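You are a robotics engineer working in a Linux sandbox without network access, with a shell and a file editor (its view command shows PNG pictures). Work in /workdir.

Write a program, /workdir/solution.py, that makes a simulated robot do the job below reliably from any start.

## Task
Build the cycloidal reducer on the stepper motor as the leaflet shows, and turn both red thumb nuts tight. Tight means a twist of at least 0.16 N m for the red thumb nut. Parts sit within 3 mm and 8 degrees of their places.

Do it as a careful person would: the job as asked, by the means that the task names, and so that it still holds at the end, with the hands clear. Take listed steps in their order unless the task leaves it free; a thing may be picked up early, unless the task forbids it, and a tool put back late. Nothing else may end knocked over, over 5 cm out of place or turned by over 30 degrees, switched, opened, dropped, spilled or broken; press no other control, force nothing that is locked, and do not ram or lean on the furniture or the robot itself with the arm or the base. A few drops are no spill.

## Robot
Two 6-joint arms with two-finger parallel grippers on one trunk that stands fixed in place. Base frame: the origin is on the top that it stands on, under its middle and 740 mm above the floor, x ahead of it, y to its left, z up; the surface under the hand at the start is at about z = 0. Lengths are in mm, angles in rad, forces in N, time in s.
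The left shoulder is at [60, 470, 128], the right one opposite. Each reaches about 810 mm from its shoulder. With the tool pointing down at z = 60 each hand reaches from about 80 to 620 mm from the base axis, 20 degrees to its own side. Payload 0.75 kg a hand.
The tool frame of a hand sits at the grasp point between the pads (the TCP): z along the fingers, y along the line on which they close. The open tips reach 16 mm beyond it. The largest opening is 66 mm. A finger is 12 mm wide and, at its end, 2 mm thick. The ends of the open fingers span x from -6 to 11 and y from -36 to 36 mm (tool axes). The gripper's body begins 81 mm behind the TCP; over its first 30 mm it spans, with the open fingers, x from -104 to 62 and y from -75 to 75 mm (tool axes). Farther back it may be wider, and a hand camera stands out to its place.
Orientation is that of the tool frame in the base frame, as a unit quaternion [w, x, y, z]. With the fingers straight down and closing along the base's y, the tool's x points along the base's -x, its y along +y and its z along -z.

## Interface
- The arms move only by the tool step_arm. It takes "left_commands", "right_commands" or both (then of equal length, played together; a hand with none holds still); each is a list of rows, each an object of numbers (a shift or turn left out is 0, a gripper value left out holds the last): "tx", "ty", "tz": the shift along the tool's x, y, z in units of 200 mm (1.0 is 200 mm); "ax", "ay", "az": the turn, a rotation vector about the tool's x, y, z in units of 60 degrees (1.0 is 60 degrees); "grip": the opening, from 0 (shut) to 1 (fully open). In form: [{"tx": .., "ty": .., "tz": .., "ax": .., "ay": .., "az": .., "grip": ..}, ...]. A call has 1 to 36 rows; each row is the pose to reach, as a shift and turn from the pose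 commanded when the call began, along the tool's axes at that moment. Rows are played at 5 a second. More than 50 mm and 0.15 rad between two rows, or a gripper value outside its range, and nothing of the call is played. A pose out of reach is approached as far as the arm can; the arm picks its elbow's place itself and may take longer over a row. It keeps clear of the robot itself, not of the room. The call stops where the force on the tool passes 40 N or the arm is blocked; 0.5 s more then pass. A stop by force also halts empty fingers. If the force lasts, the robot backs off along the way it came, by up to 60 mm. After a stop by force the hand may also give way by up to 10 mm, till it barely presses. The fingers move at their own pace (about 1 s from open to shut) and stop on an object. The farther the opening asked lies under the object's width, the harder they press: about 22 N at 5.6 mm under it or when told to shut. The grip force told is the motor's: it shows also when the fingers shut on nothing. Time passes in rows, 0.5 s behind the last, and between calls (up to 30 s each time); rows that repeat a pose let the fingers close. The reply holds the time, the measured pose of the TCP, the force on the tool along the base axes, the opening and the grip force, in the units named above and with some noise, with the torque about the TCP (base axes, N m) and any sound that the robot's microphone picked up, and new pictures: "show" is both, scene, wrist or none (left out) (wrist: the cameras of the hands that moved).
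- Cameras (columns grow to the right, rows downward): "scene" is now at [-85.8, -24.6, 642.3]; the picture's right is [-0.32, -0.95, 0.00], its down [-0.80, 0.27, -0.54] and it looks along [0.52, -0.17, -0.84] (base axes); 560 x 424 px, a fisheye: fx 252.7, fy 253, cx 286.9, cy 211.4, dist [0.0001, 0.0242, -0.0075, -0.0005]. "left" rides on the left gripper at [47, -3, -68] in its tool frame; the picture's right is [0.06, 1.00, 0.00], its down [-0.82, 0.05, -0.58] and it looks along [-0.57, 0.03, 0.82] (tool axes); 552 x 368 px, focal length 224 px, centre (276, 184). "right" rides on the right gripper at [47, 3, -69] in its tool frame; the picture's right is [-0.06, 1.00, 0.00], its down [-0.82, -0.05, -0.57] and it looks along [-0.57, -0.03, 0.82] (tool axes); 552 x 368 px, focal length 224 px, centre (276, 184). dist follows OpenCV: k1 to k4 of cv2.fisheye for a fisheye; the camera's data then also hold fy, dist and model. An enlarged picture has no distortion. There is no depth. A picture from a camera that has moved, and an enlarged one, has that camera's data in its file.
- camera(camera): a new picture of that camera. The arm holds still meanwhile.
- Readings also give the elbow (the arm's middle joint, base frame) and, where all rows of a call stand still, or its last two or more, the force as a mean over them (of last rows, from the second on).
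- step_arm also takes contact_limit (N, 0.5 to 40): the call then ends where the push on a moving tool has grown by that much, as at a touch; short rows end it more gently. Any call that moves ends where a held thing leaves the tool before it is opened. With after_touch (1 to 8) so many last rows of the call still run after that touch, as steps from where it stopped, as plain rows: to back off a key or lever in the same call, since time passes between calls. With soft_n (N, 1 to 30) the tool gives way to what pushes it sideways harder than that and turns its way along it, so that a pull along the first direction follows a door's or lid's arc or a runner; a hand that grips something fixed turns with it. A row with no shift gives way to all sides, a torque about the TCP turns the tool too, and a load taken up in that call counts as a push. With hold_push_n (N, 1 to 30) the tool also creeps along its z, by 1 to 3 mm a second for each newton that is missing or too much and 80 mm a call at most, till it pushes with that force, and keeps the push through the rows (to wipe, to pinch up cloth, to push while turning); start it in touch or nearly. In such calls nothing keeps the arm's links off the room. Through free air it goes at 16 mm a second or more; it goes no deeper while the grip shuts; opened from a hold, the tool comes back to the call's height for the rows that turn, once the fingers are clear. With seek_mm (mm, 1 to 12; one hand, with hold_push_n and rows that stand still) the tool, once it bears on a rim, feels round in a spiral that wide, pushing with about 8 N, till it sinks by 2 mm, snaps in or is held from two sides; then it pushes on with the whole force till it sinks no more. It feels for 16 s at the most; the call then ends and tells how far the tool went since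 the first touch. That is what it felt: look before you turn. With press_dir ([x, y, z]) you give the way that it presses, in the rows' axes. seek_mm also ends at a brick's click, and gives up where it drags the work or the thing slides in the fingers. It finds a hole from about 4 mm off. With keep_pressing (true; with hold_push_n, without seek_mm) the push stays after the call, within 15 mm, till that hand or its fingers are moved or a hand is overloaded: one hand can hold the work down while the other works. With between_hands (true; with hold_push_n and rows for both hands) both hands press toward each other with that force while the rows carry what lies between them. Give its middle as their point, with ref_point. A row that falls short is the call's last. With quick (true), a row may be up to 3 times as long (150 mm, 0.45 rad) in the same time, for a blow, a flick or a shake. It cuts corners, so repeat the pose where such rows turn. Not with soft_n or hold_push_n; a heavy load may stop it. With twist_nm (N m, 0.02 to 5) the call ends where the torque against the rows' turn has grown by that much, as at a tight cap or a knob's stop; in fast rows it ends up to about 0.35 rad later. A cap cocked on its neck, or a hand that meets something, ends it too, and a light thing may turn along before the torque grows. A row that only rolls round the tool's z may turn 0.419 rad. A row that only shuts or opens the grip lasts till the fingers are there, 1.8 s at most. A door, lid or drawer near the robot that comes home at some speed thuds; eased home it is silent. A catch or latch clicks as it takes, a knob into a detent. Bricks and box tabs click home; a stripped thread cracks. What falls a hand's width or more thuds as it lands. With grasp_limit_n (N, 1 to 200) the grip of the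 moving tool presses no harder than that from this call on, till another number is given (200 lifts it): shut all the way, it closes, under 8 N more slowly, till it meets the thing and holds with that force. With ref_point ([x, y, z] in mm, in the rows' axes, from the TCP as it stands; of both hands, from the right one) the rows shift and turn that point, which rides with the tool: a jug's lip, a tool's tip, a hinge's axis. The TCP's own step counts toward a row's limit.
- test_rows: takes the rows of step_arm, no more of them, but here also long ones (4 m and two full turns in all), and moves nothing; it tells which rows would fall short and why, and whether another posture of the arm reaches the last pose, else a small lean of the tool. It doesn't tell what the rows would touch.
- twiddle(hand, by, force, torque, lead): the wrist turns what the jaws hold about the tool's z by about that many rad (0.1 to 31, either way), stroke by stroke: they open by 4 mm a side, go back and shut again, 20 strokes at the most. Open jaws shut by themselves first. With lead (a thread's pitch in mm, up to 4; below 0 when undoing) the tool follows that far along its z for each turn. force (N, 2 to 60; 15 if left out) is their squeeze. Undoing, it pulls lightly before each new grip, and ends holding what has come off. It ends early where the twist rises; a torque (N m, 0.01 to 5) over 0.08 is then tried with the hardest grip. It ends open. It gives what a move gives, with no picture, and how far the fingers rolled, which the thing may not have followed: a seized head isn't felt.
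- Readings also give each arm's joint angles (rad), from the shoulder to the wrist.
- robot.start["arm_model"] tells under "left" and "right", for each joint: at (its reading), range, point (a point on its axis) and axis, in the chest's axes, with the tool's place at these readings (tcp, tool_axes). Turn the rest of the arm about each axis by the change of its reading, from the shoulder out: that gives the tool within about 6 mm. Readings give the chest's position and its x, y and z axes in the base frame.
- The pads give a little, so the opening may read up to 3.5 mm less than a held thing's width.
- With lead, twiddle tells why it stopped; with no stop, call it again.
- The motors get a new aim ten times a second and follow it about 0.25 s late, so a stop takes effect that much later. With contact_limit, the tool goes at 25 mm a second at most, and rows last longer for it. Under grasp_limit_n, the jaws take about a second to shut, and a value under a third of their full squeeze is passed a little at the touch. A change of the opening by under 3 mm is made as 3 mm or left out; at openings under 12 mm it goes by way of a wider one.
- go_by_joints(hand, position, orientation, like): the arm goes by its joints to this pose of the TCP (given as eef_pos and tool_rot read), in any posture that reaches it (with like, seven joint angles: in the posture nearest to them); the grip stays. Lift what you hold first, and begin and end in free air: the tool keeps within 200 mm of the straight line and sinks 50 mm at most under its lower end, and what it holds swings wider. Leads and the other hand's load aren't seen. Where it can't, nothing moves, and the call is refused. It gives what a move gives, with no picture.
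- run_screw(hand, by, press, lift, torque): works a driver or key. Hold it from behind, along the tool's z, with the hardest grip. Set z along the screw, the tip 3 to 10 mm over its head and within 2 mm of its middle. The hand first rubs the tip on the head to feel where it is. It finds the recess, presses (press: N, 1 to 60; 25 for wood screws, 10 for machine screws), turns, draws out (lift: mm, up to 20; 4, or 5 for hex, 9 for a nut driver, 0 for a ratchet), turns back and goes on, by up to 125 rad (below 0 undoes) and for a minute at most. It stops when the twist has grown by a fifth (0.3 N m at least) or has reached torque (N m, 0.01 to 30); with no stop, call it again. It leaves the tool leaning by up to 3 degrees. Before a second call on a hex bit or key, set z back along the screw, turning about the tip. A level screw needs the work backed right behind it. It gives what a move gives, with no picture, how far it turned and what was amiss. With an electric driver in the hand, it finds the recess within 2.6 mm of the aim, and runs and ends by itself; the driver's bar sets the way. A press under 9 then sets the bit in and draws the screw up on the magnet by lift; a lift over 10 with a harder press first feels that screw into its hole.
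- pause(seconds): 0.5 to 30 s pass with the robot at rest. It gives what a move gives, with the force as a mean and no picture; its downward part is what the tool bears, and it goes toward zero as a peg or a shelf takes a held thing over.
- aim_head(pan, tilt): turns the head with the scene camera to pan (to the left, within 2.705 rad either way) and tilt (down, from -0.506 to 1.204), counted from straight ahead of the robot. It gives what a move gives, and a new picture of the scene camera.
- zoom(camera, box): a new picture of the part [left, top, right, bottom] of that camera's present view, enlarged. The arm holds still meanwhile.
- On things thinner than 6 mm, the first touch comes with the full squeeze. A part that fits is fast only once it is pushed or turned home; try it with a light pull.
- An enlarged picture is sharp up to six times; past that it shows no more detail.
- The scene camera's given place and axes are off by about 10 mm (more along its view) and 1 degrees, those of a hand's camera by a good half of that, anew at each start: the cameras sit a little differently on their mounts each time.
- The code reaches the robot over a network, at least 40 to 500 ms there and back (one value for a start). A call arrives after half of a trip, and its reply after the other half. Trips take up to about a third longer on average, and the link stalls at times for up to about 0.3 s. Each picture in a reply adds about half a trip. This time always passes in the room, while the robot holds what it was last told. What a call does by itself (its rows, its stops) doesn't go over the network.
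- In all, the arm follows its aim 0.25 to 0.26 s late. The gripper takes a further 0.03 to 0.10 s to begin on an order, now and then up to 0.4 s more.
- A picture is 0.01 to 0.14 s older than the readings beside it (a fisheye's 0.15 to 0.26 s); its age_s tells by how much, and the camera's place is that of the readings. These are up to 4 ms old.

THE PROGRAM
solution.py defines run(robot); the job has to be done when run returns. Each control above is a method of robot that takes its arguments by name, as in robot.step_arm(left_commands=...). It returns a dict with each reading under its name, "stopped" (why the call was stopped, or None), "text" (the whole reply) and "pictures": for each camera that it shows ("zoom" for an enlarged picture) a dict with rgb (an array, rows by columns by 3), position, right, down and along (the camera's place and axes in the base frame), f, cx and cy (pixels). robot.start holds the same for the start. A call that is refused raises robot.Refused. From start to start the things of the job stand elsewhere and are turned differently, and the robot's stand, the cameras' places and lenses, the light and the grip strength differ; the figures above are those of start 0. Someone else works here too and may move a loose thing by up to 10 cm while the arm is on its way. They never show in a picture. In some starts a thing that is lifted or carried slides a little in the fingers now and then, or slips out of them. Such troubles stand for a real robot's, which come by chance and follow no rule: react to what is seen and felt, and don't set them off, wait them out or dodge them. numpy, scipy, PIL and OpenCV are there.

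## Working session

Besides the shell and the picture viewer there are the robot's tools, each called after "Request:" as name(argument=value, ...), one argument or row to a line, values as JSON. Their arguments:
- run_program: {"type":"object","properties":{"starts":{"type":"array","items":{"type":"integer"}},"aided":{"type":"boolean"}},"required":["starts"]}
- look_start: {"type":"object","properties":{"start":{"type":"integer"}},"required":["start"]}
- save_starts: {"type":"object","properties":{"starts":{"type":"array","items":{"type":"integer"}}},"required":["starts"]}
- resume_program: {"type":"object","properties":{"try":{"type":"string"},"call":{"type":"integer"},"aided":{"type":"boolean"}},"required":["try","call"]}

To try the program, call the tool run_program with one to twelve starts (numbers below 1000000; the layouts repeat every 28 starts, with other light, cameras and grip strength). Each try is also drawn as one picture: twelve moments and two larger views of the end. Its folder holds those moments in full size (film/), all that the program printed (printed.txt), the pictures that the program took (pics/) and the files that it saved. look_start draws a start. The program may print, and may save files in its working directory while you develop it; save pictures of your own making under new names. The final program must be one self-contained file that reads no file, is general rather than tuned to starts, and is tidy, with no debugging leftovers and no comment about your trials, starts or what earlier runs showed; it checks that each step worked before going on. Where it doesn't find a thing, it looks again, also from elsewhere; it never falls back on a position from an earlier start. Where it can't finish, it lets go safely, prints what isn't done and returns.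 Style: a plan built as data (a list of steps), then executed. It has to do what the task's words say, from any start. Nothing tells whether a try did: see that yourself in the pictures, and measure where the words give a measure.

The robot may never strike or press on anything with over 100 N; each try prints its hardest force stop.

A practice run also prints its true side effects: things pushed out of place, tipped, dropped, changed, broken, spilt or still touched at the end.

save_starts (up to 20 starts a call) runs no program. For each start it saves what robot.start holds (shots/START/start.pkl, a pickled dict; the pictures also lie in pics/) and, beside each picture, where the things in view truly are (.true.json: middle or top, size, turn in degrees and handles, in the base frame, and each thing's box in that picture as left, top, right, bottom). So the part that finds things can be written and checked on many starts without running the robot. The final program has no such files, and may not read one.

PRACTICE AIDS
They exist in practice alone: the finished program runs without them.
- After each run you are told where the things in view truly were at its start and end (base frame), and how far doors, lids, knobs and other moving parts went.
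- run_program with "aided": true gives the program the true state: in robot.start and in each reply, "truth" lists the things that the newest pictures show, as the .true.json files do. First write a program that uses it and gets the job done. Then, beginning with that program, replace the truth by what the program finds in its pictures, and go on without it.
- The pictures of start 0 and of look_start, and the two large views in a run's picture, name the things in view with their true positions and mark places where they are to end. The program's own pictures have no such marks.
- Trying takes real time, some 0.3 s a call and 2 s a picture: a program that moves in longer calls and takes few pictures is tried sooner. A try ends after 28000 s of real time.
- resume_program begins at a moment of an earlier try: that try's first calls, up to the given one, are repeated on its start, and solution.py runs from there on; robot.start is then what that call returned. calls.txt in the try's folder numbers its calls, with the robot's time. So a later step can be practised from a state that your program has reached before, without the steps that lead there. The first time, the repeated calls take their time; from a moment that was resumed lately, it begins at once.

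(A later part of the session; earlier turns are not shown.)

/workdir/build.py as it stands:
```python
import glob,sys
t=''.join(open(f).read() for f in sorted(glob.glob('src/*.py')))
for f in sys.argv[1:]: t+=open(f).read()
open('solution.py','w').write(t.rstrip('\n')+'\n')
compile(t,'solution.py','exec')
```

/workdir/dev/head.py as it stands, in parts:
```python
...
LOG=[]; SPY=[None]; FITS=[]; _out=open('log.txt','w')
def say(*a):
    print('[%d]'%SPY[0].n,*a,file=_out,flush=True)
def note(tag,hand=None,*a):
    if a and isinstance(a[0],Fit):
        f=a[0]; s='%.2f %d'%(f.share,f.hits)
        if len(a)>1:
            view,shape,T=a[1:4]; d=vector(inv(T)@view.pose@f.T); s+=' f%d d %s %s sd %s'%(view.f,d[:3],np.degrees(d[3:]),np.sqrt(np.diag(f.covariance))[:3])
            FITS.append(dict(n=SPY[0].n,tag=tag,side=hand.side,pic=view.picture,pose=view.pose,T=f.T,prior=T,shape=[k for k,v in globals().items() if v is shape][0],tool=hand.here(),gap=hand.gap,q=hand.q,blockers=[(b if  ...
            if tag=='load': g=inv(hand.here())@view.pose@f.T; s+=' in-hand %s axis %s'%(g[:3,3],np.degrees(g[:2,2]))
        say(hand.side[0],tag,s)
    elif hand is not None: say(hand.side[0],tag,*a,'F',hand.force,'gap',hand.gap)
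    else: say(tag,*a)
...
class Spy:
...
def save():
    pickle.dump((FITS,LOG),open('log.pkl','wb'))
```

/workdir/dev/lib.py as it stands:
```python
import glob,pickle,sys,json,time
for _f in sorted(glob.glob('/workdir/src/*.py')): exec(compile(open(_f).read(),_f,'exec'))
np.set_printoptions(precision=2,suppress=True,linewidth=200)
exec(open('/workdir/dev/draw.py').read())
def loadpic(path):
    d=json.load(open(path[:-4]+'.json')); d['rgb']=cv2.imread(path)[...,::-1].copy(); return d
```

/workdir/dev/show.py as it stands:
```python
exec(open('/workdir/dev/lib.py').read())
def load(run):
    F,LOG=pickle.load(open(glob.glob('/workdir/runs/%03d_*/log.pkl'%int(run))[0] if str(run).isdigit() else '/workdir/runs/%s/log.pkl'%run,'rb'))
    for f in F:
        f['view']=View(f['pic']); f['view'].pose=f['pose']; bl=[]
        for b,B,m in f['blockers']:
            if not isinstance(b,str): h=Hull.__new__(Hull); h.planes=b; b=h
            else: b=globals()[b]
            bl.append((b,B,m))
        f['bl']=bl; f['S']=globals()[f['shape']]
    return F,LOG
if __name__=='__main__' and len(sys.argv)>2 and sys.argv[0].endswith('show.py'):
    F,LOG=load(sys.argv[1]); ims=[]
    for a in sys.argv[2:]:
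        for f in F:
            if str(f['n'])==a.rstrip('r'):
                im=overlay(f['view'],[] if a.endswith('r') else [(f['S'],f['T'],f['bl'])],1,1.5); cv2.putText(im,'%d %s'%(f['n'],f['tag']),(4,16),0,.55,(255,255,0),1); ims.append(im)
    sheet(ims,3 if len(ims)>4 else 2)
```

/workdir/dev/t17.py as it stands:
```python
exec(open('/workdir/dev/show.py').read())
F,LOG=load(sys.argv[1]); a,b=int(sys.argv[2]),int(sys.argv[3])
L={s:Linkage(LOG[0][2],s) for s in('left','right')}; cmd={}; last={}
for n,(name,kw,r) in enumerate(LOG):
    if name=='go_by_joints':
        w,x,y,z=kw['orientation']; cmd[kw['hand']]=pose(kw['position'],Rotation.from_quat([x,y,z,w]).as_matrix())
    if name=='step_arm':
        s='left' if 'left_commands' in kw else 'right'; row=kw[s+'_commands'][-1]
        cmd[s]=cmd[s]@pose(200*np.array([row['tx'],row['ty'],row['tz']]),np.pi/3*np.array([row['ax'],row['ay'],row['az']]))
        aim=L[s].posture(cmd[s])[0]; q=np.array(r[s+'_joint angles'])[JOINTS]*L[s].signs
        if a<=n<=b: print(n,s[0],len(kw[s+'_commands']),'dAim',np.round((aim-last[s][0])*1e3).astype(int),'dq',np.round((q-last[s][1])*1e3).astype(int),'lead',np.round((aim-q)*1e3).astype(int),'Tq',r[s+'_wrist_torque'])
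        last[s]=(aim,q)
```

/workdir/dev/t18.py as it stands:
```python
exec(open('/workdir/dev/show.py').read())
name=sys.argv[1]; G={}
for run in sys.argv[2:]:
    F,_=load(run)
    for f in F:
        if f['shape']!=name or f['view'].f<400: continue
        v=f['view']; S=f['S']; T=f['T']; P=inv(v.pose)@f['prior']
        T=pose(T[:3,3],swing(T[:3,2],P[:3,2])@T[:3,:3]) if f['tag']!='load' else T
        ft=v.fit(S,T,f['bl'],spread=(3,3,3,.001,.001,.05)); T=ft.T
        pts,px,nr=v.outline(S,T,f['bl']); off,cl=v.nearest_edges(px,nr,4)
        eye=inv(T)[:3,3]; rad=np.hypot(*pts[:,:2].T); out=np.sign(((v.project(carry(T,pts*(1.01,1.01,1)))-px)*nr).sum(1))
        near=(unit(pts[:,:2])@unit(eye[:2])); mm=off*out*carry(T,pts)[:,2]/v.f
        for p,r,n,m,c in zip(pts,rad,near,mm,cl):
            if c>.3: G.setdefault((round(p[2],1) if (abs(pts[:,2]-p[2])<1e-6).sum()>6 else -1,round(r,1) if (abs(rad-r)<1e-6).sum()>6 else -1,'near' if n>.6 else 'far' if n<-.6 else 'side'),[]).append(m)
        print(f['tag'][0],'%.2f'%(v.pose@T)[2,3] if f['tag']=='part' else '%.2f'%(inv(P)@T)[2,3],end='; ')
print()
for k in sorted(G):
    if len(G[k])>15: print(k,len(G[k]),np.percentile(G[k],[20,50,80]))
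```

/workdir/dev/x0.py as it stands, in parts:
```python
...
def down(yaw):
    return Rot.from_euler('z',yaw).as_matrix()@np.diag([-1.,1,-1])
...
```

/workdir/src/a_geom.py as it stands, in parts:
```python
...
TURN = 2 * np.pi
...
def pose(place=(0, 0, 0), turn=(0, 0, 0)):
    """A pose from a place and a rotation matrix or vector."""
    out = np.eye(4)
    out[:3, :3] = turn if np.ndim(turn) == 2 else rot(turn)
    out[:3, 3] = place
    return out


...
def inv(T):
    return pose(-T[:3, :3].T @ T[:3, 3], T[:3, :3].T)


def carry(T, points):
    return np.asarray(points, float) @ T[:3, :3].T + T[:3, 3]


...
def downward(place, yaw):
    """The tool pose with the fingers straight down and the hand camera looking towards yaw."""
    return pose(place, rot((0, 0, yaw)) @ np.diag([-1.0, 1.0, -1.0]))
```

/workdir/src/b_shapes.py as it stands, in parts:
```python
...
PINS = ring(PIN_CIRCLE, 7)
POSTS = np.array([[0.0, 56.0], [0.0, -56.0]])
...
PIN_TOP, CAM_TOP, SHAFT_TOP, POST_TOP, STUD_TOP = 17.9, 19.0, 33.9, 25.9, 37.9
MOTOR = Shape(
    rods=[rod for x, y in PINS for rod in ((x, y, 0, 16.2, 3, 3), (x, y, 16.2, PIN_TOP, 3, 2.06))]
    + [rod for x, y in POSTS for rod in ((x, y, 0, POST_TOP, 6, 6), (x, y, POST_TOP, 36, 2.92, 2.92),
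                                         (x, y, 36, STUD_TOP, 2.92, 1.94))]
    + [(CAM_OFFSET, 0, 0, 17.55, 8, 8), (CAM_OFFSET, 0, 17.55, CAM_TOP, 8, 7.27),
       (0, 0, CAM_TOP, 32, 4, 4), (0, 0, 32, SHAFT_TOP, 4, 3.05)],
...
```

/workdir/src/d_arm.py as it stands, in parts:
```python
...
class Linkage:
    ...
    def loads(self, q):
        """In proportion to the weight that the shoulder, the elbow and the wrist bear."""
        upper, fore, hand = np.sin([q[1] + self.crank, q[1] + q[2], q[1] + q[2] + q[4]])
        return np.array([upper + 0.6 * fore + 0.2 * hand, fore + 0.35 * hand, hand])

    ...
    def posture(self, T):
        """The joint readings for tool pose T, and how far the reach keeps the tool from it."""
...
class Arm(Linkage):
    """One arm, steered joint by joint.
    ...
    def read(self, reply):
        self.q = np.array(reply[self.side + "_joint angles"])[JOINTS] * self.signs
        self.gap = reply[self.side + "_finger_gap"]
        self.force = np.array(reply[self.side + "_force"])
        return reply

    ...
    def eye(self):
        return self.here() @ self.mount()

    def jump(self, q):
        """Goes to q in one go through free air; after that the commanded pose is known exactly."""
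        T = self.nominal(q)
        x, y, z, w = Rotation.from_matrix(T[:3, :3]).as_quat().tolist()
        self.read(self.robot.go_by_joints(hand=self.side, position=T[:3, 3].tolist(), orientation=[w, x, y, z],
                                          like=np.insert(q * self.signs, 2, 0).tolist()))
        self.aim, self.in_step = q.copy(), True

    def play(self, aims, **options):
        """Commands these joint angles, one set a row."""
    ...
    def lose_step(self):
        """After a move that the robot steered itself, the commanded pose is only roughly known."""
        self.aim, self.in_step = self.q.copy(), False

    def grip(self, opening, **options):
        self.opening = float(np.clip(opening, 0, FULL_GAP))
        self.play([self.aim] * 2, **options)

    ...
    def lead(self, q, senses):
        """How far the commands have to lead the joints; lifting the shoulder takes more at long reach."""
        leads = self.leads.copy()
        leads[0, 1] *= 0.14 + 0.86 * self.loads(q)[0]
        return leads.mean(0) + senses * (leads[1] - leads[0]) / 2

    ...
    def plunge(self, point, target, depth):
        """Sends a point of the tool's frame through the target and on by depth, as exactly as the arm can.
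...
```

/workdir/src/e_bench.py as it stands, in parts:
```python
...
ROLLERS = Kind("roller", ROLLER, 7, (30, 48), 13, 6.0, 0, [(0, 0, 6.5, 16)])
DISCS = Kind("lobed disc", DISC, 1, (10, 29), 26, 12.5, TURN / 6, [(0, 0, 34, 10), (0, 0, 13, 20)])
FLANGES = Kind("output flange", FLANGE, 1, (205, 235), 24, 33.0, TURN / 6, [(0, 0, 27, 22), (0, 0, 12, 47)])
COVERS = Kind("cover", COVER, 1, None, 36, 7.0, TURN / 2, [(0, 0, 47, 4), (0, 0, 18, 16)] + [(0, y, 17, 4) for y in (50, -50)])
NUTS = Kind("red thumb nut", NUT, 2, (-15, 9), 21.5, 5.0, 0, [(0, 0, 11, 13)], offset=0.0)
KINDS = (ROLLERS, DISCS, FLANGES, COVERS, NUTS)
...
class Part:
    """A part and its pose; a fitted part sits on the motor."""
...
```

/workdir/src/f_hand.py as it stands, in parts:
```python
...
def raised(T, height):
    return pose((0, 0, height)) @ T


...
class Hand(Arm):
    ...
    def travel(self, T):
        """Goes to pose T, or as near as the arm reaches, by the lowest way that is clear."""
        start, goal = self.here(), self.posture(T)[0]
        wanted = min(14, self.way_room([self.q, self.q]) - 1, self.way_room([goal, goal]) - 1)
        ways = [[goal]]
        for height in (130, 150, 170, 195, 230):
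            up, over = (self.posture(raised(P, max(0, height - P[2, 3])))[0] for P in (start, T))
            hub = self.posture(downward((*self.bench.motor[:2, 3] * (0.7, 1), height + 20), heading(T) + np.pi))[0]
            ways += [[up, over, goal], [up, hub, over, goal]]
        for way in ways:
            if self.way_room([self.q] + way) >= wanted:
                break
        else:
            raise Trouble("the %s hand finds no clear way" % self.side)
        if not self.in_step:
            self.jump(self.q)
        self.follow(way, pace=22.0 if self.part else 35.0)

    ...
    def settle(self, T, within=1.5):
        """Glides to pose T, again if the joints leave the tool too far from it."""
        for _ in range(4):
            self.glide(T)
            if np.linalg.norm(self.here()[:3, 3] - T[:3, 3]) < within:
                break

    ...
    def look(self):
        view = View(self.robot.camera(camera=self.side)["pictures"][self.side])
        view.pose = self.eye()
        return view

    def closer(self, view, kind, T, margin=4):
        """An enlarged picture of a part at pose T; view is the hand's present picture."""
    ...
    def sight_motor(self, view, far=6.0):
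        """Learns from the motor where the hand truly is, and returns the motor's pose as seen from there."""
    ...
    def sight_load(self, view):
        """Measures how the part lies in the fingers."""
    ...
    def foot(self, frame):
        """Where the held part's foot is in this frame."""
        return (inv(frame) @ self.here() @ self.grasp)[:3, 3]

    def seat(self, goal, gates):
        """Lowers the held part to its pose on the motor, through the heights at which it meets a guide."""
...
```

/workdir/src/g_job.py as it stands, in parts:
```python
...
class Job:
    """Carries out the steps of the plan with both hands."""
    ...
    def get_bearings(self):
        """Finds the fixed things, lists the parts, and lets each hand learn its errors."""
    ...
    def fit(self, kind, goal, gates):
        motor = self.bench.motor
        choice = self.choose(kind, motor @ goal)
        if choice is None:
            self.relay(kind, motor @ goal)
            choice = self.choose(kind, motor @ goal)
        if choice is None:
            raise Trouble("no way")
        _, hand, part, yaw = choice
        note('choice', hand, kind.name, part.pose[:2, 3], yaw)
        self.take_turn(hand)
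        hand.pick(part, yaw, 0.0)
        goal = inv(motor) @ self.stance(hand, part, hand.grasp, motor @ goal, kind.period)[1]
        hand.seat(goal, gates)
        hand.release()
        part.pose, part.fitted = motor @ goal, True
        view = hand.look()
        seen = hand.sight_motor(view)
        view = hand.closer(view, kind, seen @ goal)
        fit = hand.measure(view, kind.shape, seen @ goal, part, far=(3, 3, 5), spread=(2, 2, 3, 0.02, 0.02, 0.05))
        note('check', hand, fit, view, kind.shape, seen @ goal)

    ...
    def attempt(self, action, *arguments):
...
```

View /workdir/runs/015_start9/film.png

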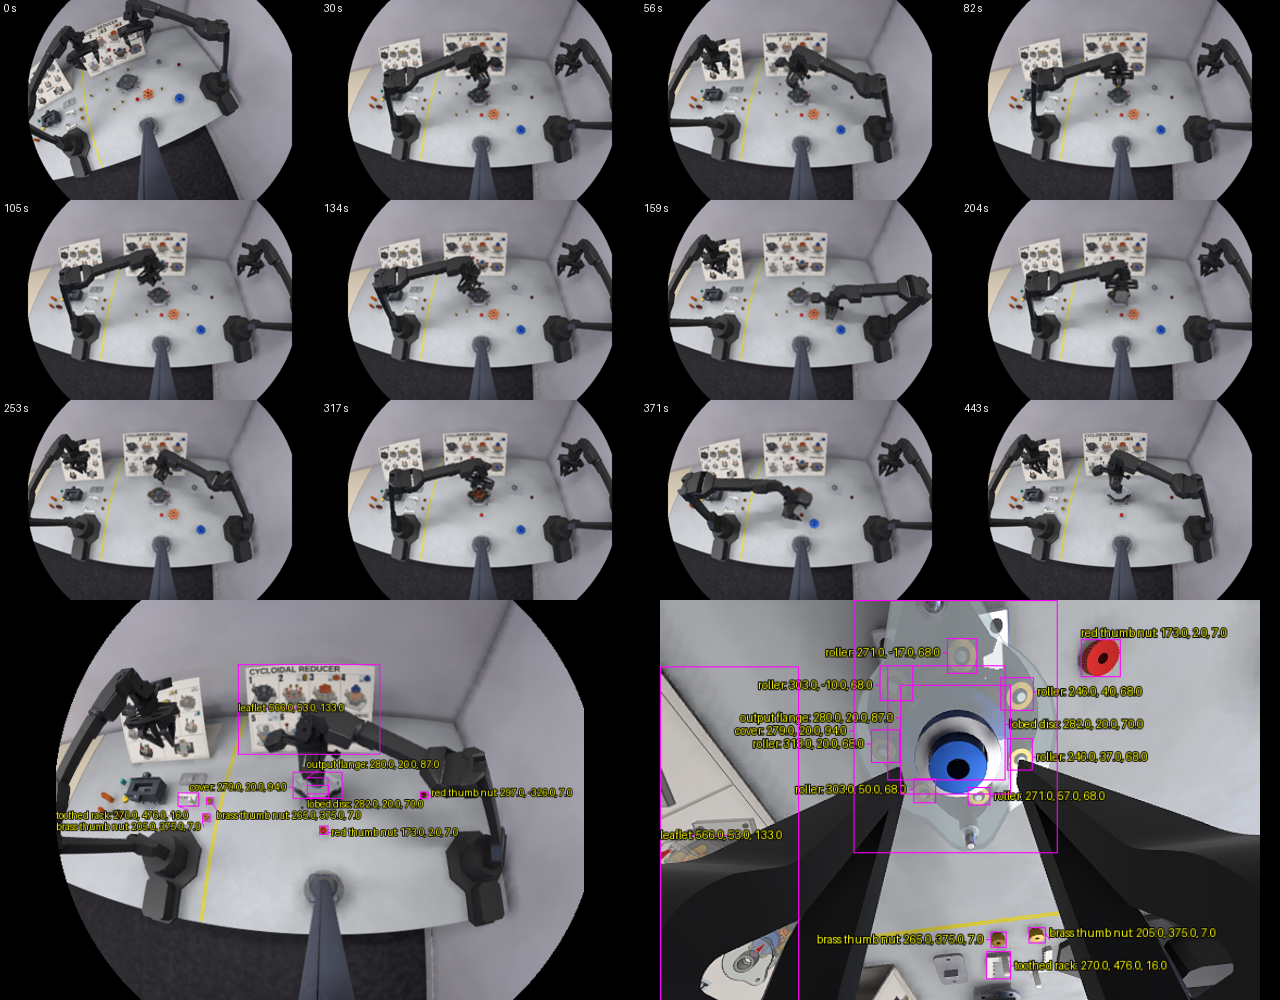

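```bash
cd /workdir; python3 - <<'E'
s=open('src/f_hand.py').read()
s=s.replace("            self.jump(self.q)\n","            self.jump(self.q + self.lead(self.q, np.zeros(6)))\n")
s+='''
    def screw(self, goal):
        """Sets the held nut on its stud and runs it down."""
        def aim(height):
            return motor @ raised(goal, height - goal[2, 3]) @ inv(self.grasp)

        motor = self.bench.motor
        self.travel(aim(STUD_TOP + 14))
        view = self.look()
        motor = self.sight_motor(view)
        self.sight_load(view)
        self.settle(aim(STUD_TOP + 4), 2.0)
        view = self.look()
        motor = self.sight_motor(view, 3.0)
        self.sight_load(view)
        for depth in (3.0, 6.0):
            self.plunge(self.grasp[:3, 3], carry(motor, (*goal[:2, 3], STUD_TOP)), depth)
            note('down', self, self.foot(motor) - (*goal[:2, 3], STUD_TOP))
        for by in (3, 6, 12, 31, 31):
            reply = self.read(self.robot.twiddle(hand=self.side, by=by, force=15, torque=0.22, lead=1.0))
            self.lose_step()
            note('twiddle', self, self.foot(motor) - goal[:3, 3], self.q, reply["stopped"])
            view = self.look()
            self.closer(view, NUTS, motor @ goal, 10)
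            if reply["stopped"]:
                break
        self.opening = self.gap
'''
open('src/f_hand.py','w').write(s)
s=open('src/g_job.py').read()
s=s.replace('''        hand.seat(goal, gates)
''','''        if kind is NUTS:
            hand.screw(goal)
        else:
            hand.seat(goal, gates)
''')
open('src/g_job.py','w').write(s)
s=open('dev/head.py').read()
s=s.replace("        say(hand.side[0],tag,s)\n","        say(hand.side[0],tag,s,truth(a[2]) if len(a)>1 else '')\n")
s=s.replace("def note(","""def truth(shape):
    names=[k.name for k in KINDS if k.shape is shape and k.period]
    if shape is MOTOR: names=['lobed disc','output flange']
    return ' '.join('T:%s%d/%d'%(t['name'][0],t['yaw'],t['tilt']) for t in (LOG[-1][2].get('truth') or []) if t['name'] in names and (shape is not MOTOR or t['centre'][2]>60))
STATES={}
def checkpoint(job,k):
    b=job.bench
    STATES[k]=(SPY[0].n,pickle.dumps(dict(motor=b.motor,sheet=b.sheet,border=b.border,head=job.head_error,parts=[(KINDS.index(p.kind),p.pose,p.fitted) for p in b.parts],
        hands=[{n:v for n,v in h.__dict__.items() if n not in('robot','bench','part')} for h in job.hands])))
    say('CHECKPOINT',k); pickle.dump(STATES,open('states.pkl','wb'))
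def restore(job,blob):
    d=pickle.loads(blob); b=job.bench; b.motor,b.sheet,b.border,job.head_error=d['motor'],d['sheet'],d['border'],d['head']
    for k,T,f in d['parts']: p=Part(KINDS[k],T); p.fitted=f; b.parts.append(p)
    for h,v in zip(job.hands,d['hands']): h.__dict__.update(v)
def note(""")
open('dev/head.py','w').write(s)
E
cat > dev/x5.py <<'E'
STEPS=[(ROLLERS,pose((*pin,0)),[PIN_TOP]) for pin in PINS]+[(DISCS,pose((3,0,0),(0,0,TURN/12)),[SHAFT_TOP,CAM_TOP]),(FLANGES,pose((0,0,3),(0,0,TURN/12)),[17,9.8]),(COVERS,pose((0,0,26)),[50,STUD_TOP])]+[(NUTS,pose((*p,30)),None) for p in POSTS]
def run(robot):
    robot=Spy(robot); first=0
    try:
        if 'RESUME' in globals():
            robot.start=pickle.loads(RESUME[2]); job=Job(robot); restore(job,RESUME[1]); first=RESUME[0]
        else:
            job=Job(robot); job.get_bearings()
        for k in range(first,len(STEPS)):
            checkpoint(job,k); job.attempt(job.fit,*STEPS[k])
    except Exception:
        import traceback; print(traceback.format_exc()[-900:])
    save()
E
cat > dev/resume.py <<'E'
# resume.py RUN STEP -> dev/_r.py ; prints call number
import sys,glob,pickle
d=glob.glob('/workdir/runs/%03d_*'%int(sys.argv[1]))[0]; k=int(sys.argv[2])
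n,blob=pickle.load(open(d+'/states.pkl','rb'))[k]; st=dict(pickle.load(open(d+'/log.pkl','rb'))[1][0][2])
st['pictures']={c:{**p,'rgb':p['rgb'][:4,:4].copy()} for c,p in st['pictures'].items()}
open('/workdir/dev/_r.py','w').write('RESUME=(%d,%r,%r)\n'%(k,blob,pickle.dumps(st))); print(d,'call',n)
E
python3 build.py dev/head.py dev/x5.py
```

```text
(no output)
```

Request:
run_program(
  starts=[9],
  aided=true,
)

```text
start 9: the program ran to its end; ended at 430 s after 315 calls; force stops 0; side effects: cy cover is still touched; picture: runs/016_start9/film.png
truly, at the start (base frame, mm): roller middle [315.0, 164.0, 8.0], turned 89.0 degrees; roller middle [392.0, 150.0, 8.0], turned 25.0 degrees; roller middle [323.0, 280.0, 8.0], turned -32.0 degrees; roller middle [398.0, -7.0, 8.0], turned -94.0 degrees; lobed disc middle [181.0, -66.0, 10.0], turned 9.0 degrees; output flange middle [80.0, -216.0, 24.0], turned 2.0 degrees; cover middle [369.0, -215.0, 8.0], turned 49.0 degrees; red thumb nut middle [297.0, -326.0, 7.0], turned -19.0 degrees; red thumb nut middle [173.0, 2.0, 7.0], turned 78.0 degrees; leaflet middle [566.0, 53.0, 133.0], turned -89.0 degrees; brass thumb nut middle [265.0, 375.0, 7.0], turned 90.0 degrees; brass thumb nut middle [205.0, 375.0, 7.0], turned 90.0 degrees; toothed rack middle [270.0, 476.0, 16.0], turned 86.0 degrees; cover plate middle [355.0, 475.0, 9.0], turned -2.0 degrees; toothed rack middle [194.0, 475.0, 16.0], turned -87.0 degrees
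truly, at the end (base frame, mm): roller middle [272.0, -16.0, 68.0], turned 162.0 degrees; roller middle [246.0, 4.0, 68.0], turned -64.0 degrees; roller middle [303.0, 50.0, 68.0], turned -165.0 degrees; roller middle [271.0, 57.0, 68.0], turned 129.0 degrees; roller middle [318.0, 20.0, 68.0], turned -17.0 degrees; roller middle [246.0, 37.0, 68.0], turned 102.0 degrees; roller middle [304.0, -10.0, 68.0], turned 158.0 degrees; lobed disc middle [282.0, 20.0, 70.0], turned 122.0 degrees; output flange middle [280.0, 20.0, 87.0], turned -114.0 degrees; cover middle [281.0, 21.0, 111.0], turned 90.0 degrees; red thumb nut middle [297.0, -326.0, 7.0], turned -19.0 degrees; red thumb nut middle [173.0, 2.0, 7.0], turned 78.0 degrees; brass thumb nut middle [265.0, 375.0, 7.0], turned 90.0 degrees; toothed rack middle [270.0, 476.0, 16.0], turned 86.0 degrees; brass thumb nut middle [205.0, 375.0, 7.0], turned 90.0 degrees; leaflet middle [566.0, 53.0, 133.0], turned -89.0 degrees
Traceback (most recent call last):
  File "solution.py", line 1293, in run
    checkpoint(job,k); job.attempt(job.fit,*STEPS[k])
                       ~~~~~~~~~~~^^^^^^^^^^^^^^^^^^^
  File "solution.py", line 1230, in attempt
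    return action(*arguments)
  File "solution.py", line 1208, in fit
    hand.seat(goal, gates)
    ~~~~~~~~~^^^^^^^^^^^^^
  File "solution.py", line 1004, in seat
    self.sight_load(view)
    ~~~~~~~~~~~~~~~^^^^^^
  File "solution.py", line 941, in sight_load
    raise Trouble("the %s has shifted in the %s hand" % (kind.name, self.side))
<run_path>.Trouble: the cover has shifted in the right hand
```

```bash
cd /workdir; awk -F'[][]' '$2>205' runs/016_start9/log.txt | sed -E 's/ sd \[[^]]*\]//; s/ +/ /g; s/\[ /[/g; s/in-hand.*\] T/T/; s/ F .*//' | grep -E 'T:|down|more|CHECK|cover|load' | sed -E 's/f[0-9]+ d \[[^]]*\]//' | cut -c1-90 | awk 'NR>0' | head -60; python3 dev/show.py 16 $(grep -E 'part .* f[4-9][0-9][0-9] .*T:o' runs/016_start9/log.txt | head -1 | awk -F'[][]' '{print $2"r",$2}') $(grep -E 'load' runs/016_start9/log.txt | tail -1 | awk -F'[][]' '{print $2"r",$2}')
```

```text
[207] l part 0.96 422  [-0.1 0.06 39.05] T:l9/0
[208] l part 0.89 392  [0.05 0.11 60.06] T:l9/0
[210] l part 0.95 362  [0.01 0.08 0.05] T:l9/0
[211] l part 0.85 324  [0.07 0.06 0.01] T:l9/0
[216] l load 0.80 248  [0.12 0.16 -0.02] T:l10/1
[219] l motor 0.94 151  [0.06 -0.01 0.06] T:l120/0
[220] l load 0.82 257  [0.16 -0.11 -0.14] T:l120/0
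[222] l motor 0.94 155  [-0.01 0.01 -0.06] T:l120/0
[223] l load 0.85 265  [0.01 -0.05 0.02] T:l120/0
[224] l down [-1.02 -1.32 -5.57]
[226] l down [-0.88 1.86 -1.07]
[227] l more [-0.11 -0.59 -7.18]
[231] l motor 0.89 207  [0.05 0.16 -0.06] T:l120/0
[232] l check 0.86 282  [-0.16 0.29 0.49] T:l120/0
[232] CHECKPOINT 8
[236] r part 0.94 470  [-0.13 -0.02 31.82] T:o2/0
[237] r part 0.88 441  [-0.29 -0.08 0.11] T:o2/0
[239] r part 0.96 392  [-0.13 0.12 0. ] T:o2/0
[240] r part 0.87 352  [0.29 0.04 0.01] T:o2/0
[242] r part 0.90 350  [-0.17 0.15 0. ] T:o2/0
[243] r part 0.89 345  [-0.05 0.11 -0. ] T:o2/0
[248] r load 0.88 279  [0.07 0.35 -0. ] T:o3/0
[252] r load 0.85 270  [-0.01 0.16 -0. ] T:o-135/0
[254] r down [-1.44 -1.06 0.31]
[260] l part 0.80 403  [-0.02 -0.09 59.98] T:o-135/0
[261] l part 0.80 402  [0.27 0.02 59.94] T:o-135/0
[263] l part 0.87 366  [-0.26 0.38 0. ] T:o-135/0
[264] l part 0.84 350  [-0.17 0.29 0. ] T:o-135/0
[266] l part 0.84 322  [0.18 0.02 -0. ] T:o-135/0
[267] l part 0.82 312  [0.05 0.09 0.02] T:o-135/0
[272] l load 0.85 263  [0.5 0.34 0.92] T:o-134/0
[274] l motor 0.92 190  [0.05 0.17 0.04] T:l120/0 T:o-120/0
[275] l load 0.85 262  [0.17 -0.19 0.61] T:o-120/0
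[277] l motor 0.93 190  [-0.12 0.1 0.05] T:l120/0 T:o-121/1
[278] l load 0.84 261  [0.04 0.02 0.25] T:o-121/1
[279] l down [-1.12 1.24 -4.73]
[281] l down [-0.92 0.89 -4.21]
[285] l motor 0.91 225  [-0.08 0.15 0.11] T:l122/0 T:o-115/0
[286] l check 0.79 308  [-0.4 0.52 0.01] T:o-115/0
[286] CHECKPOINT 9
[286] r choice cover [365.55 -208.22] 0.7853981633974483
[289] r part 0.74 240  [0.03 0.58 180. ] T:c49/0
[290] r part 0.69 206  [0.36 -0.33 0.15] T:c49/0
[292] r part 0.69 216  [0.58 -0.14 -0. ] T:c49/0
[293] r part 0.62 178  [0.55 -0.1 -0.04] T:c49/0
[298] r load 0.64 179  [-0.12 -0.06 -0.07] T:c49/0
[300] r motor 0.94 171  [-0.14 0.06 0.12] T:l122/0 T:o-115/0
[301] r load 0.62 160  [0.89 -0.69 0.1 ] T:c90/0
[304] r motor 0.96 182  [-0.08 0.02 -0.05] T:l122/0 T:o-115/0
[305] r load 0.68 185  [0.03 0.13 -0.04] T:c90/1
[306] r down [0.96 1.54 -3.39]
[311] r down [-0. 1.07 4.73]
[312] r more [0.45 1.52 4.7 ]
[314] r motor 0.88 171  [0.08 0.06 -0.12] T:l122/0 T:o-114/0
[315] r load 0.46 130  [-1.15 -0.06 0.01] T:c90/10
[315] TROUBLE the cover has shifted in the right hand
```

View /workdir/pics/m.png

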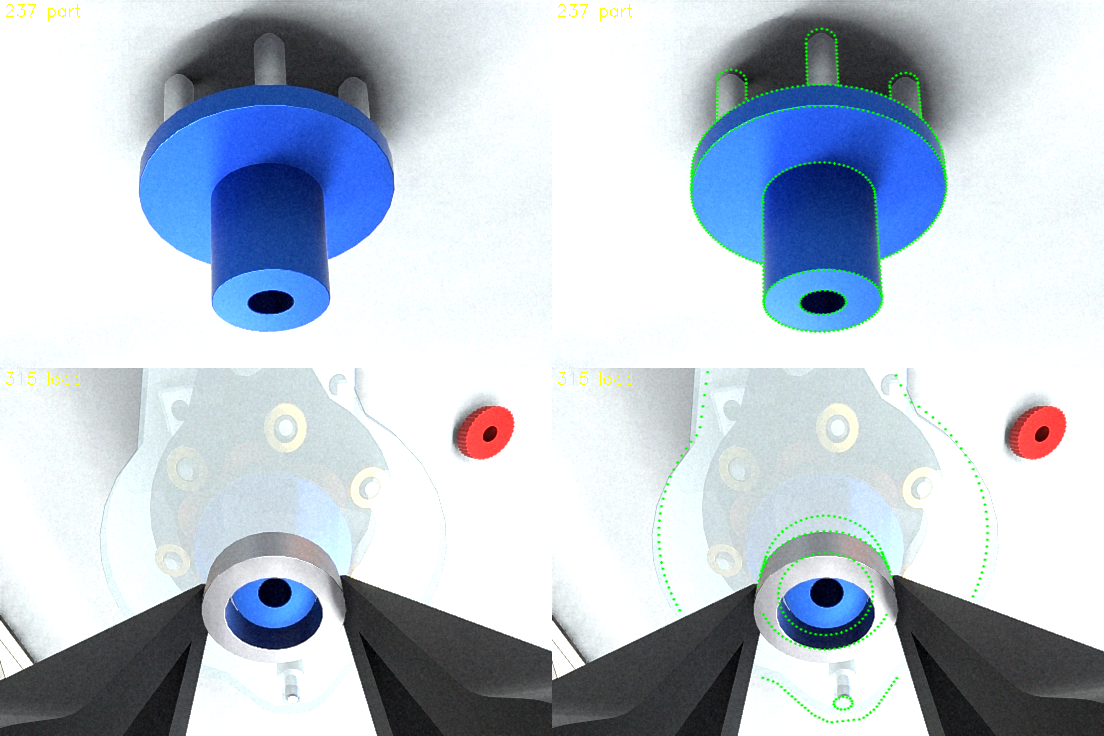

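```bash
cd /workdir; python3 - <<'E'
import pickle,numpy as np
F,LOG=pickle.load(open('/workdir/runs/016_start9/log.pkl','rb'))
for n in range(277,287):
    name,kw,r=LOG[n]; print(n,name,[(t['name'][:3],t['centre'],t['yaw'],t['tilt']) for t in r.get('truth',[]) if t['name'][:3] in('lob','out')],r.get('left_joint angles',[0])[-1],r.get('left_finger_gap'),r.get('left_force'))
E
cat > dev/x6.py <<'E'
def run(robot):
    robot=Spy(robot); a=Arm(robot,'left')
    a.jump(a.posture(downward((300,60,140),0))[0]); a.opening=12; a.grip(12)
    for mode in ('joints','wiggle'):
        for j,st,n in ((4,.003,6),(3,.003,4),(1,.005,8)):
            base=a.aim.copy(); q0=a.q.copy(); rows=[]; t0=LOG[-1][2]['t']
            for k in list(range(1,n+1))+list(range(n-1,-1,-1)):
                aim=base.copy(); aim[j]+=st*k; w=np.eye(6)[5]*.05
                if mode=='joints': a.jump(aim)
                else: a.play([aim+w,aim-w,aim+w,aim-w,aim+w,aim,aim])
                rows.append(a.q-q0)
            rows=np.round(np.array(rows)*1e3).astype(int)
            print(mode,'joint',j,'step',st,'t',(LOG[-1][2]['t']-t0)/2/n)
            for i in range(6):
                if np.ptp(rows[:,i])>1: print('  ',i,' '.join(map(str,rows[:,i])))
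E
python3 build.py dev/head.py dev/x6.py
```

```text
277 camera [('lob', [283.0, 20.0, 70.0], 120.0, 0), ('out', [281.0, 21.0, 103.0], -121.0, 1)] 0 None None
278 zoom [('lob', [283.0, 20.0, 70.0], 120.0, 0), ('out', [281.0, 21.0, 103.0], -121.0, 1)] 0 None None
279 step_arm [('lob', [283.0, 20.0, 70.0], 120.0, 0), ('out', [279.0, 21.0, 97.0], -120.0, 1)] 0.272 22.3 [0.4, -0.3, 2.4]
280 step_arm [('lob', [283.0, 20.0, 70.0], 120.0, 0), ('out', [280.0, 20.0, 97.0], -115.0, 2)] 0.271 21.8 [6.3, -11.7, -0.4]
281 step_arm [('lob', [283.0, 20.0, 70.0], 121.0, 0), ('out', [280.0, 20.0, 91.0], -115.0, 1)] 0.271 21.8 [1.0, 0.1, 2.5]
282 step_arm [('lob', [283.0, 20.0, 70.0], 121.0, 0), ('out', [280.0, 20.0, 89.0], -115.0, 1)] 0.271 21.8 [0.8, -2.1, 3.2]
283 step_arm [('lob', [282.0, 20.0, 70.0], 122.0, 0), ('out', [280.0, 20.0, 87.0], -115.0, 0)] 0.271 31.6 [2.3, -3.2, 1.6]
284 step_arm [('lob', [282.0, 20.0, 70.0], 122.0, 0), ('out', [280.0, 20.0, 87.0], -115.0, 0)] 0.271 31.6 [0.7, -0.2, -4.1]
285 camera [('lob', [282.0, 20.0, 70.0], 122.0, 0), ('out', [280.0, 20.0, 87.0], -115.0, 0)] 0 None None
286 zoom [('lob', [282.0, 20.0, 70.0], 122.0, 0), ('out', [280.0, 20.0, 87.0], -115.0, 0)] 0 None None
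```

Request:
run_program(
  starts=[9],
)

```text
start 9: the program ran to its end; ended at 110 s after 74 calls; force stops 0; side effects: none; picture: runs/017_start9/film.png
truly, at the start (base frame, mm): roller middle [315.0, 164.0, 8.0], turned 89.0 degrees; roller middle [392.0, 150.0, 8.0], turned 25.0 degrees; roller middle [323.0, 280.0, 8.0], turned -32.0 degrees; roller middle [398.0, -7.0, 8.0], turned -94.0 degrees; lobed disc middle [181.0, -66.0, 10.0], turned 9.0 degrees; output flange middle [80.0, -216.0, 24.0], turned 2.0 degrees; cover middle [369.0, -215.0, 8.0], turned 49.0 degrees; red thumb nut middle [297.0, -326.0, 7.0], turned -19.0 degrees; red thumb nut middle [173.0, 2.0, 7.0], turned 78.0 degrees; leaflet middle [566.0, 53.0, 133.0], turned -89.0 degrees; brass thumb nut middle [265.0, 375.0, 7.0], turned 90.0 degrees; brass thumb nut middle [205.0, 375.0, 7.0], turned 90.0 degrees; toothed rack middle [270.0, 476.0, 16.0], turned 86.0 degrees; cover plate middle [355.0, 475.0, 9.0], turned -2.0 degrees; toothed rack middle [194.0, 475.0, 16.0], turned -87.0 degrees
truly, at the end (base frame, mm): roller middle [315.0, 164.0, 8.0], turned 89.0 degrees; roller middle [392.0, 150.0, 8.0], turned 25.0 degrees; roller middle [323.0, 280.0, 8.0], turned -32.0 degrees; roller middle [398.0, -7.0, 8.0], turned -94.0 degrees; lobed disc middle [181.0, -66.0, 10.0], turned 9.0 degrees; output flange middle [80.0, -216.0, 24.0], turned 2.0 degrees; cover middle [369.0, -215.0, 8.0], turned 49.0 degrees; red thumb nut middle [297.0, -326.0, 7.0], turned -19.0 degrees; red thumb nut middle [173.0, 2.0, 7.0], turned 78.0 degrees; leaflet middle [566.0, 53.0, 133.0], turned -89.0 degrees; brass thumb nut middle [265.0, 375.0, 7.0],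 turned 90.0 degrees; brass thumb nut middle [205.0, 375.0, 7.0], turned 90.0 degrees; toothed rack middle [270.0, 476.0, 16.0], turned 86.0 degrees; cover plate middle [355.0, 475.0, 9.0], turned -2.0 degrees
joints joint 4 step 0.003 t 0.8833333333333334
   1 0 0 0 0 2 2 2 2 2 2 2 2
   3 0 0 4 2 2 2 2 0 0 0 0 0
   4 0 0 7 12 12 17 17 14 12 12 -4 -4
joints joint 3 step 0.003 t 0.8875
   3 0 7 7 7 7 7 5 5
   4 0 6 7 7 7 7 4 2
joints joint 1 step 0.005 t 0.8937499999999998
   1 2 2 6 18 20 25 30 32 32 32 32 32 32 32 25 23
   2 0 2 4 4 2 4 2 2 2 2 2 2 2 2 2 2
   3 0 -1 -5 -5 -5 -3 -3 -3 -3 -5 -5 -5 -5 -5 -3 -3
   4 4 -3 -5 4 -2 0 4 -3 0 2 2 4 -2 5 2 5
wiggle joint 4 step 0.003 t 2.0833333333333335
   1 -5 -7 -7 -9 -9 -9 -9 -10 -10 -10 -10 -12
   2 0 0 0 0 0 0 0 -2 -2 -2 -2 -2
   3 0 -2 0 0 2 0 2 0 2 -2 0 -2
   4 0 2 4 7 11 18 14 7 7 6 4 -7
   5 2 6 0 7 0 4 0 4 -1 6 2 4
wiggle joint 3 step 0.003 t 2.075000000000001
   0 0 0 0 0 -2 -2 -2 -2
   1 0 0 0 -2 -2 -2 -2 -2
   2 0 2 2 2 2 2 2 2
   3 0 7 12 12 12 7 5 4
   4 -1 -3 6 6 6 -1 0 6
   5 3 2 -4 -4 -4 0 -2 -4
wiggle joint 1 step 0.005 t 2.0874999999999995
   1 0 0 4 7 16 18 21 26 26 26 24 24 19 14 9 5
   2 0 0 0 0 0 0 0 2 2 4 5 5 5 5 5 5
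   3 -4 0 0 1 -2 -2 -2 -4 -2 -2 -2 -5 -4 -2 0 -2
   4 -6 -4 0 -2 -4 -6 -4 -7 -2 -7 -7 -4 -4 -9 -6 -4
   5 6 4 2 -3 4 0 2 6 4 4 2 6 6 2 -1 4
```

```bash
cd /workdir
python3 - <<'E'
import pickle,numpy as np
F,LOG=pickle.load(open('/workdir/runs/016_start9/log.pkl','rb'))
for n in range(303,314):
    name,kw,r=LOG[n]; print(n,name,[(t['name'][:3],t['centre'],t['yaw'],t['tilt']) for t in r.get('truth',[]) if t['name'] in('cover',)],r.get('right_eef_pos'),r.get('right_force'))
E
python3 dev/t17.py 16 302 311;  python3 dev/t18.py COVER 15 16; python3 dev/t18.py FLANGE 15 16 | tail -22;python3 dev/t18.py DISC 15 16 | grep -v '^(np.float64(9.8), np'; python3 dev/show.py 16 293r 293 305r 305
```

```text
303 step_arm [('cov', [280.0, 21.0, 120.0], 90.0, 1)] [283.5, 20.2, 134.5] [0.7, 1.0, -6.0]
304 camera [('cov', [280.0, 21.0, 120.0], 90.0, 1)] None None
305 zoom [('cov', [280.0, 21.0, 120.0], 90.0, 1)] None None
306 step_arm [('cov', [281.0, 22.0, 114.0], 90.0, 1)] [285.0, 21.3, 128.7] [-3.2, -6.5, -0.8]
307 step_arm [('cov', [281.0, 21.0, 113.0], 90.0, 1)] [284.3, 19.9, 127.6] [7.0, 16.7, 4.2]
308 step_arm [('cov', [280.0, 20.0, 113.0], 90.0, 2)] [283.5, 19.3, 127.3] [-4.5, -9.5, 3.8]
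309 step_arm [('cov', [280.0, 20.0, 113.0], 90.0, 2)] [283.5, 19.3, 127.3] [-2.0, -2.5, 7.9]
310 step_arm [('cov', [280.0, 20.0, 112.0], 90.0, 5)] [283.5, 19.9, 126.5] [-2.6, -5.7, 7.2]
311 step_arm [('cov', [280.0, 21.0, 111.0], 90.0, 8)] [283.9, 20.5, 124.9] [-3.0, -4.8, 12.8]
312 step_arm [('cov', [281.0, 21.0, 111.0], 90.0, 10)] [284.2, 20.9, 124.6] [-3.4, -7.4, 12.7]
313 step_arm [('cov', [281.0, 21.0, 111.0], 90.0, 10)] [284.2, 20.9, 124.5] [2.2, 9.1, 18.1]
302 r 2 dAim [-10  23  23   4  -9   0] dq [-4 22  4  1 -3 -2] lead [ -4 -12  -1   1  -5  -2] Tq [-0.03, -0.07, -0.14]
303 r 2 dAim [ -1 -29 -20  -1   0  12] dq [-2  0 -2  0 -4  6] lead [ -3 -41 -19   1  -1   4] Tq [0.06, -0.06, 0.13]
306 r 4 dAim [ 0 44  0 -4  2  0] dq [ 0 13 -5 -3 -3  0] lead [ -3 -10 -14   0   4   4] Tq [0.15, 0.0, 0.07]
307 r 2 dAim [  0 -56  76   3 -51 -11] dq [  0 -27  52   2 -39  -6] lead [ -3 -39  10   0  -8  -2] Tq [-0.12, 0.02, -0.08]
308 r 2 dAim [ 0 30  4 -1 -1 11] dq [ 0 -3  7  1 -1  0] lead [-3 -5  7 -2 -8  9] Tq [0.03, 0.03, 0.08]
309 r 2 dAim [ 0  2  1 -1 -1  2] dq [0 0 0 0 0 0] lead [-3 -4  8 -3 -9 11] Tq [-0.18, 0.12, 0.1]
310 r 2 dAim [ 0  3  2  0 -1  2] dq [ 0 -2  7  2 -9  9] lead [-3  1  3 -5 -1  4] Tq [0.02, 0.05, 0.09]
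311 r 4 dAim [ 0 19  0 -1 -3  0] dq [ 0  2  2 -2 -5  2] lead [-3 19  1 -4  2  2] Tq [-0.1, 0.19, 0.14]
p 1.14; p -0.20; 
(-1, np.float64(18.0), 'side') 29 [0.21 0.46 0.74]
(np.float64(4.0), -1, 'far') 70 [0.   0.16 0.47]
(np.float64(4.0), -1, 'near') 43 [-0.12 -0.04  0.09]
(np.float64(4.0), np.float64(18.0), 'near') 44 [0.72 0.78 0.89]
(np.float64(4.0), np.float64(18.0), 'side') 18 [-0.26  0.    0.51]
(np.float64(4.0), np.float64(47.0), 'far') 19 [-0.04  0.04  0.15]
(np.float64(4.0), np.float64(47.0), 'near') 37 [-0.09 -0.04  0.02]
(np.float64(4.0), np.float64(47.0), 'side') 88 [-0.05  0.01  0.1 ]
(np.float64(16.0), np.float64(12.6), 'far') 32 [-0.15 -0.11 -0.05]
(np.float64(16.0), np.float64(12.6), 'near') 32 [0.24 0.29 0.36]
(np.float64(16.0), np.float64(12.6), 'side') 40 [-0.    0.08  0.18]
(np.float64(16.0), np.float64(18.0), 'far') 44 [0.47 0.55 0.67]
(np.float64(16.0), np.float64(18.0), 'near') 36 [0.48 0.56 0.72]
(np.float64(16.0), np.float64(18.0), 'side') 54 [0.31 0.53 0.71]
(-1, np.float64(12.0), 'side') 1027 [-0.04  0.07  0.18]
(-1, np.float64(21.0), 'near') 44 [0.1  0.15 0.18]
(-1, np.float64(21.6), 'near') 36 [-0.    0.02  0.05]
(-1, np.float64(23.7), 'side') 44 [0.21 0.24 0.27]
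(-1, np.float64(23.9), 'side') 40 [0.2  0.22 0.26]
(-1, np.float64(27.0), 'near') 210 [-0.08 -0.01  0.06]
(-1, np.float64(27.0), 'side') 40 [0.03 0.08 0.12]
(np.float64(0.0), -1, 'near') 51 [-0.41 -0.01  0.22]
(np.float64(0.0), -1, 'side') 43 [-0.64 -0.08  0.28]
(np.float64(17.0), np.float64(27.0), 'near') 1184 [-0.29 -0.06  0.04]
(np.float64(17.0), np.float64(27.0), 'side') 141 [-0.01  0.04  0.1 ]
(np.float64(22.0), np.float64(12.0), 'near') 524 [-0.16 -0.1  -0.02]
(np.float64(22.0), np.float64(12.0), 'side') 271 [-0.06  0.01  0.09]
(np.float64(22.0), np.float64(27.0), 'far') 551 [-0.04  0.    0.05]
(np.float64(22.0), np.float64(27.0), 'near') 1247 [-0.05  0.01  0.09]
(np.float64(22.0), np.float64(27.0), 'side') 1304 [-0.07 -0.01  0.06]
(np.float64(47.0), np.float64(4.7), 'far') 210 [-0.13 -0.05  0.06]
(np.float64(47.0), np.float64(4.7), 'near') 219 [-0.16 -0.03  0.06]
(np.float64(47.0), np.float64(4.7), 'side') 296 [-0.13 -0.04  0.06]
(np.float64(47.0), np.float64(12.0), 'far') 554 [-0.1  -0.01  0.03]
(np.float64(47.0), np.float64(12.0), 'near') 551 [-0.18 -0.03  0.05]
(np.float64(47.0), np.float64(12.0), 'side') 728 [-0.11 -0.03  0.03]
p -0.36; p -0.42; c -0.59; p 0.08; p -0.05; c -0.66; 
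(-1, np.float64(13.0), 'side') 68 [-0.26 -0.05  0.15]
(np.float64(9.8), -1, 'far') 199 [0.01 0.1  0.16]
(np.float64(9.8), -1, 'near') 300 [0.02 0.12 0.2 ]
(np.float64(9.8), -1, 'side') 390 [-0.03  0.12  0.2 ]
(np.float64(20.0), np.float64(8.6), 'far') 51 [-0.03 -0.01  0.01]
(np.float64(20.0), np.float64(8.6), 'near') 63 [-0.02  0.03  0.16]
(np.float64(20.0), np.float64(8.6), 'side') 89 [0.01 0.04 0.08]
(np.float64(20.0), np.float64(13.0), 'far') 86 [-0.02  0.02  0.06]
(np.float64(20.0), np.float64(13.0), 'near') 95 [0.05 0.09 0.16]
(np.float64(20.0), np.float64(13.0), 'side') 129 [-0.08  0.02  0.12]
```

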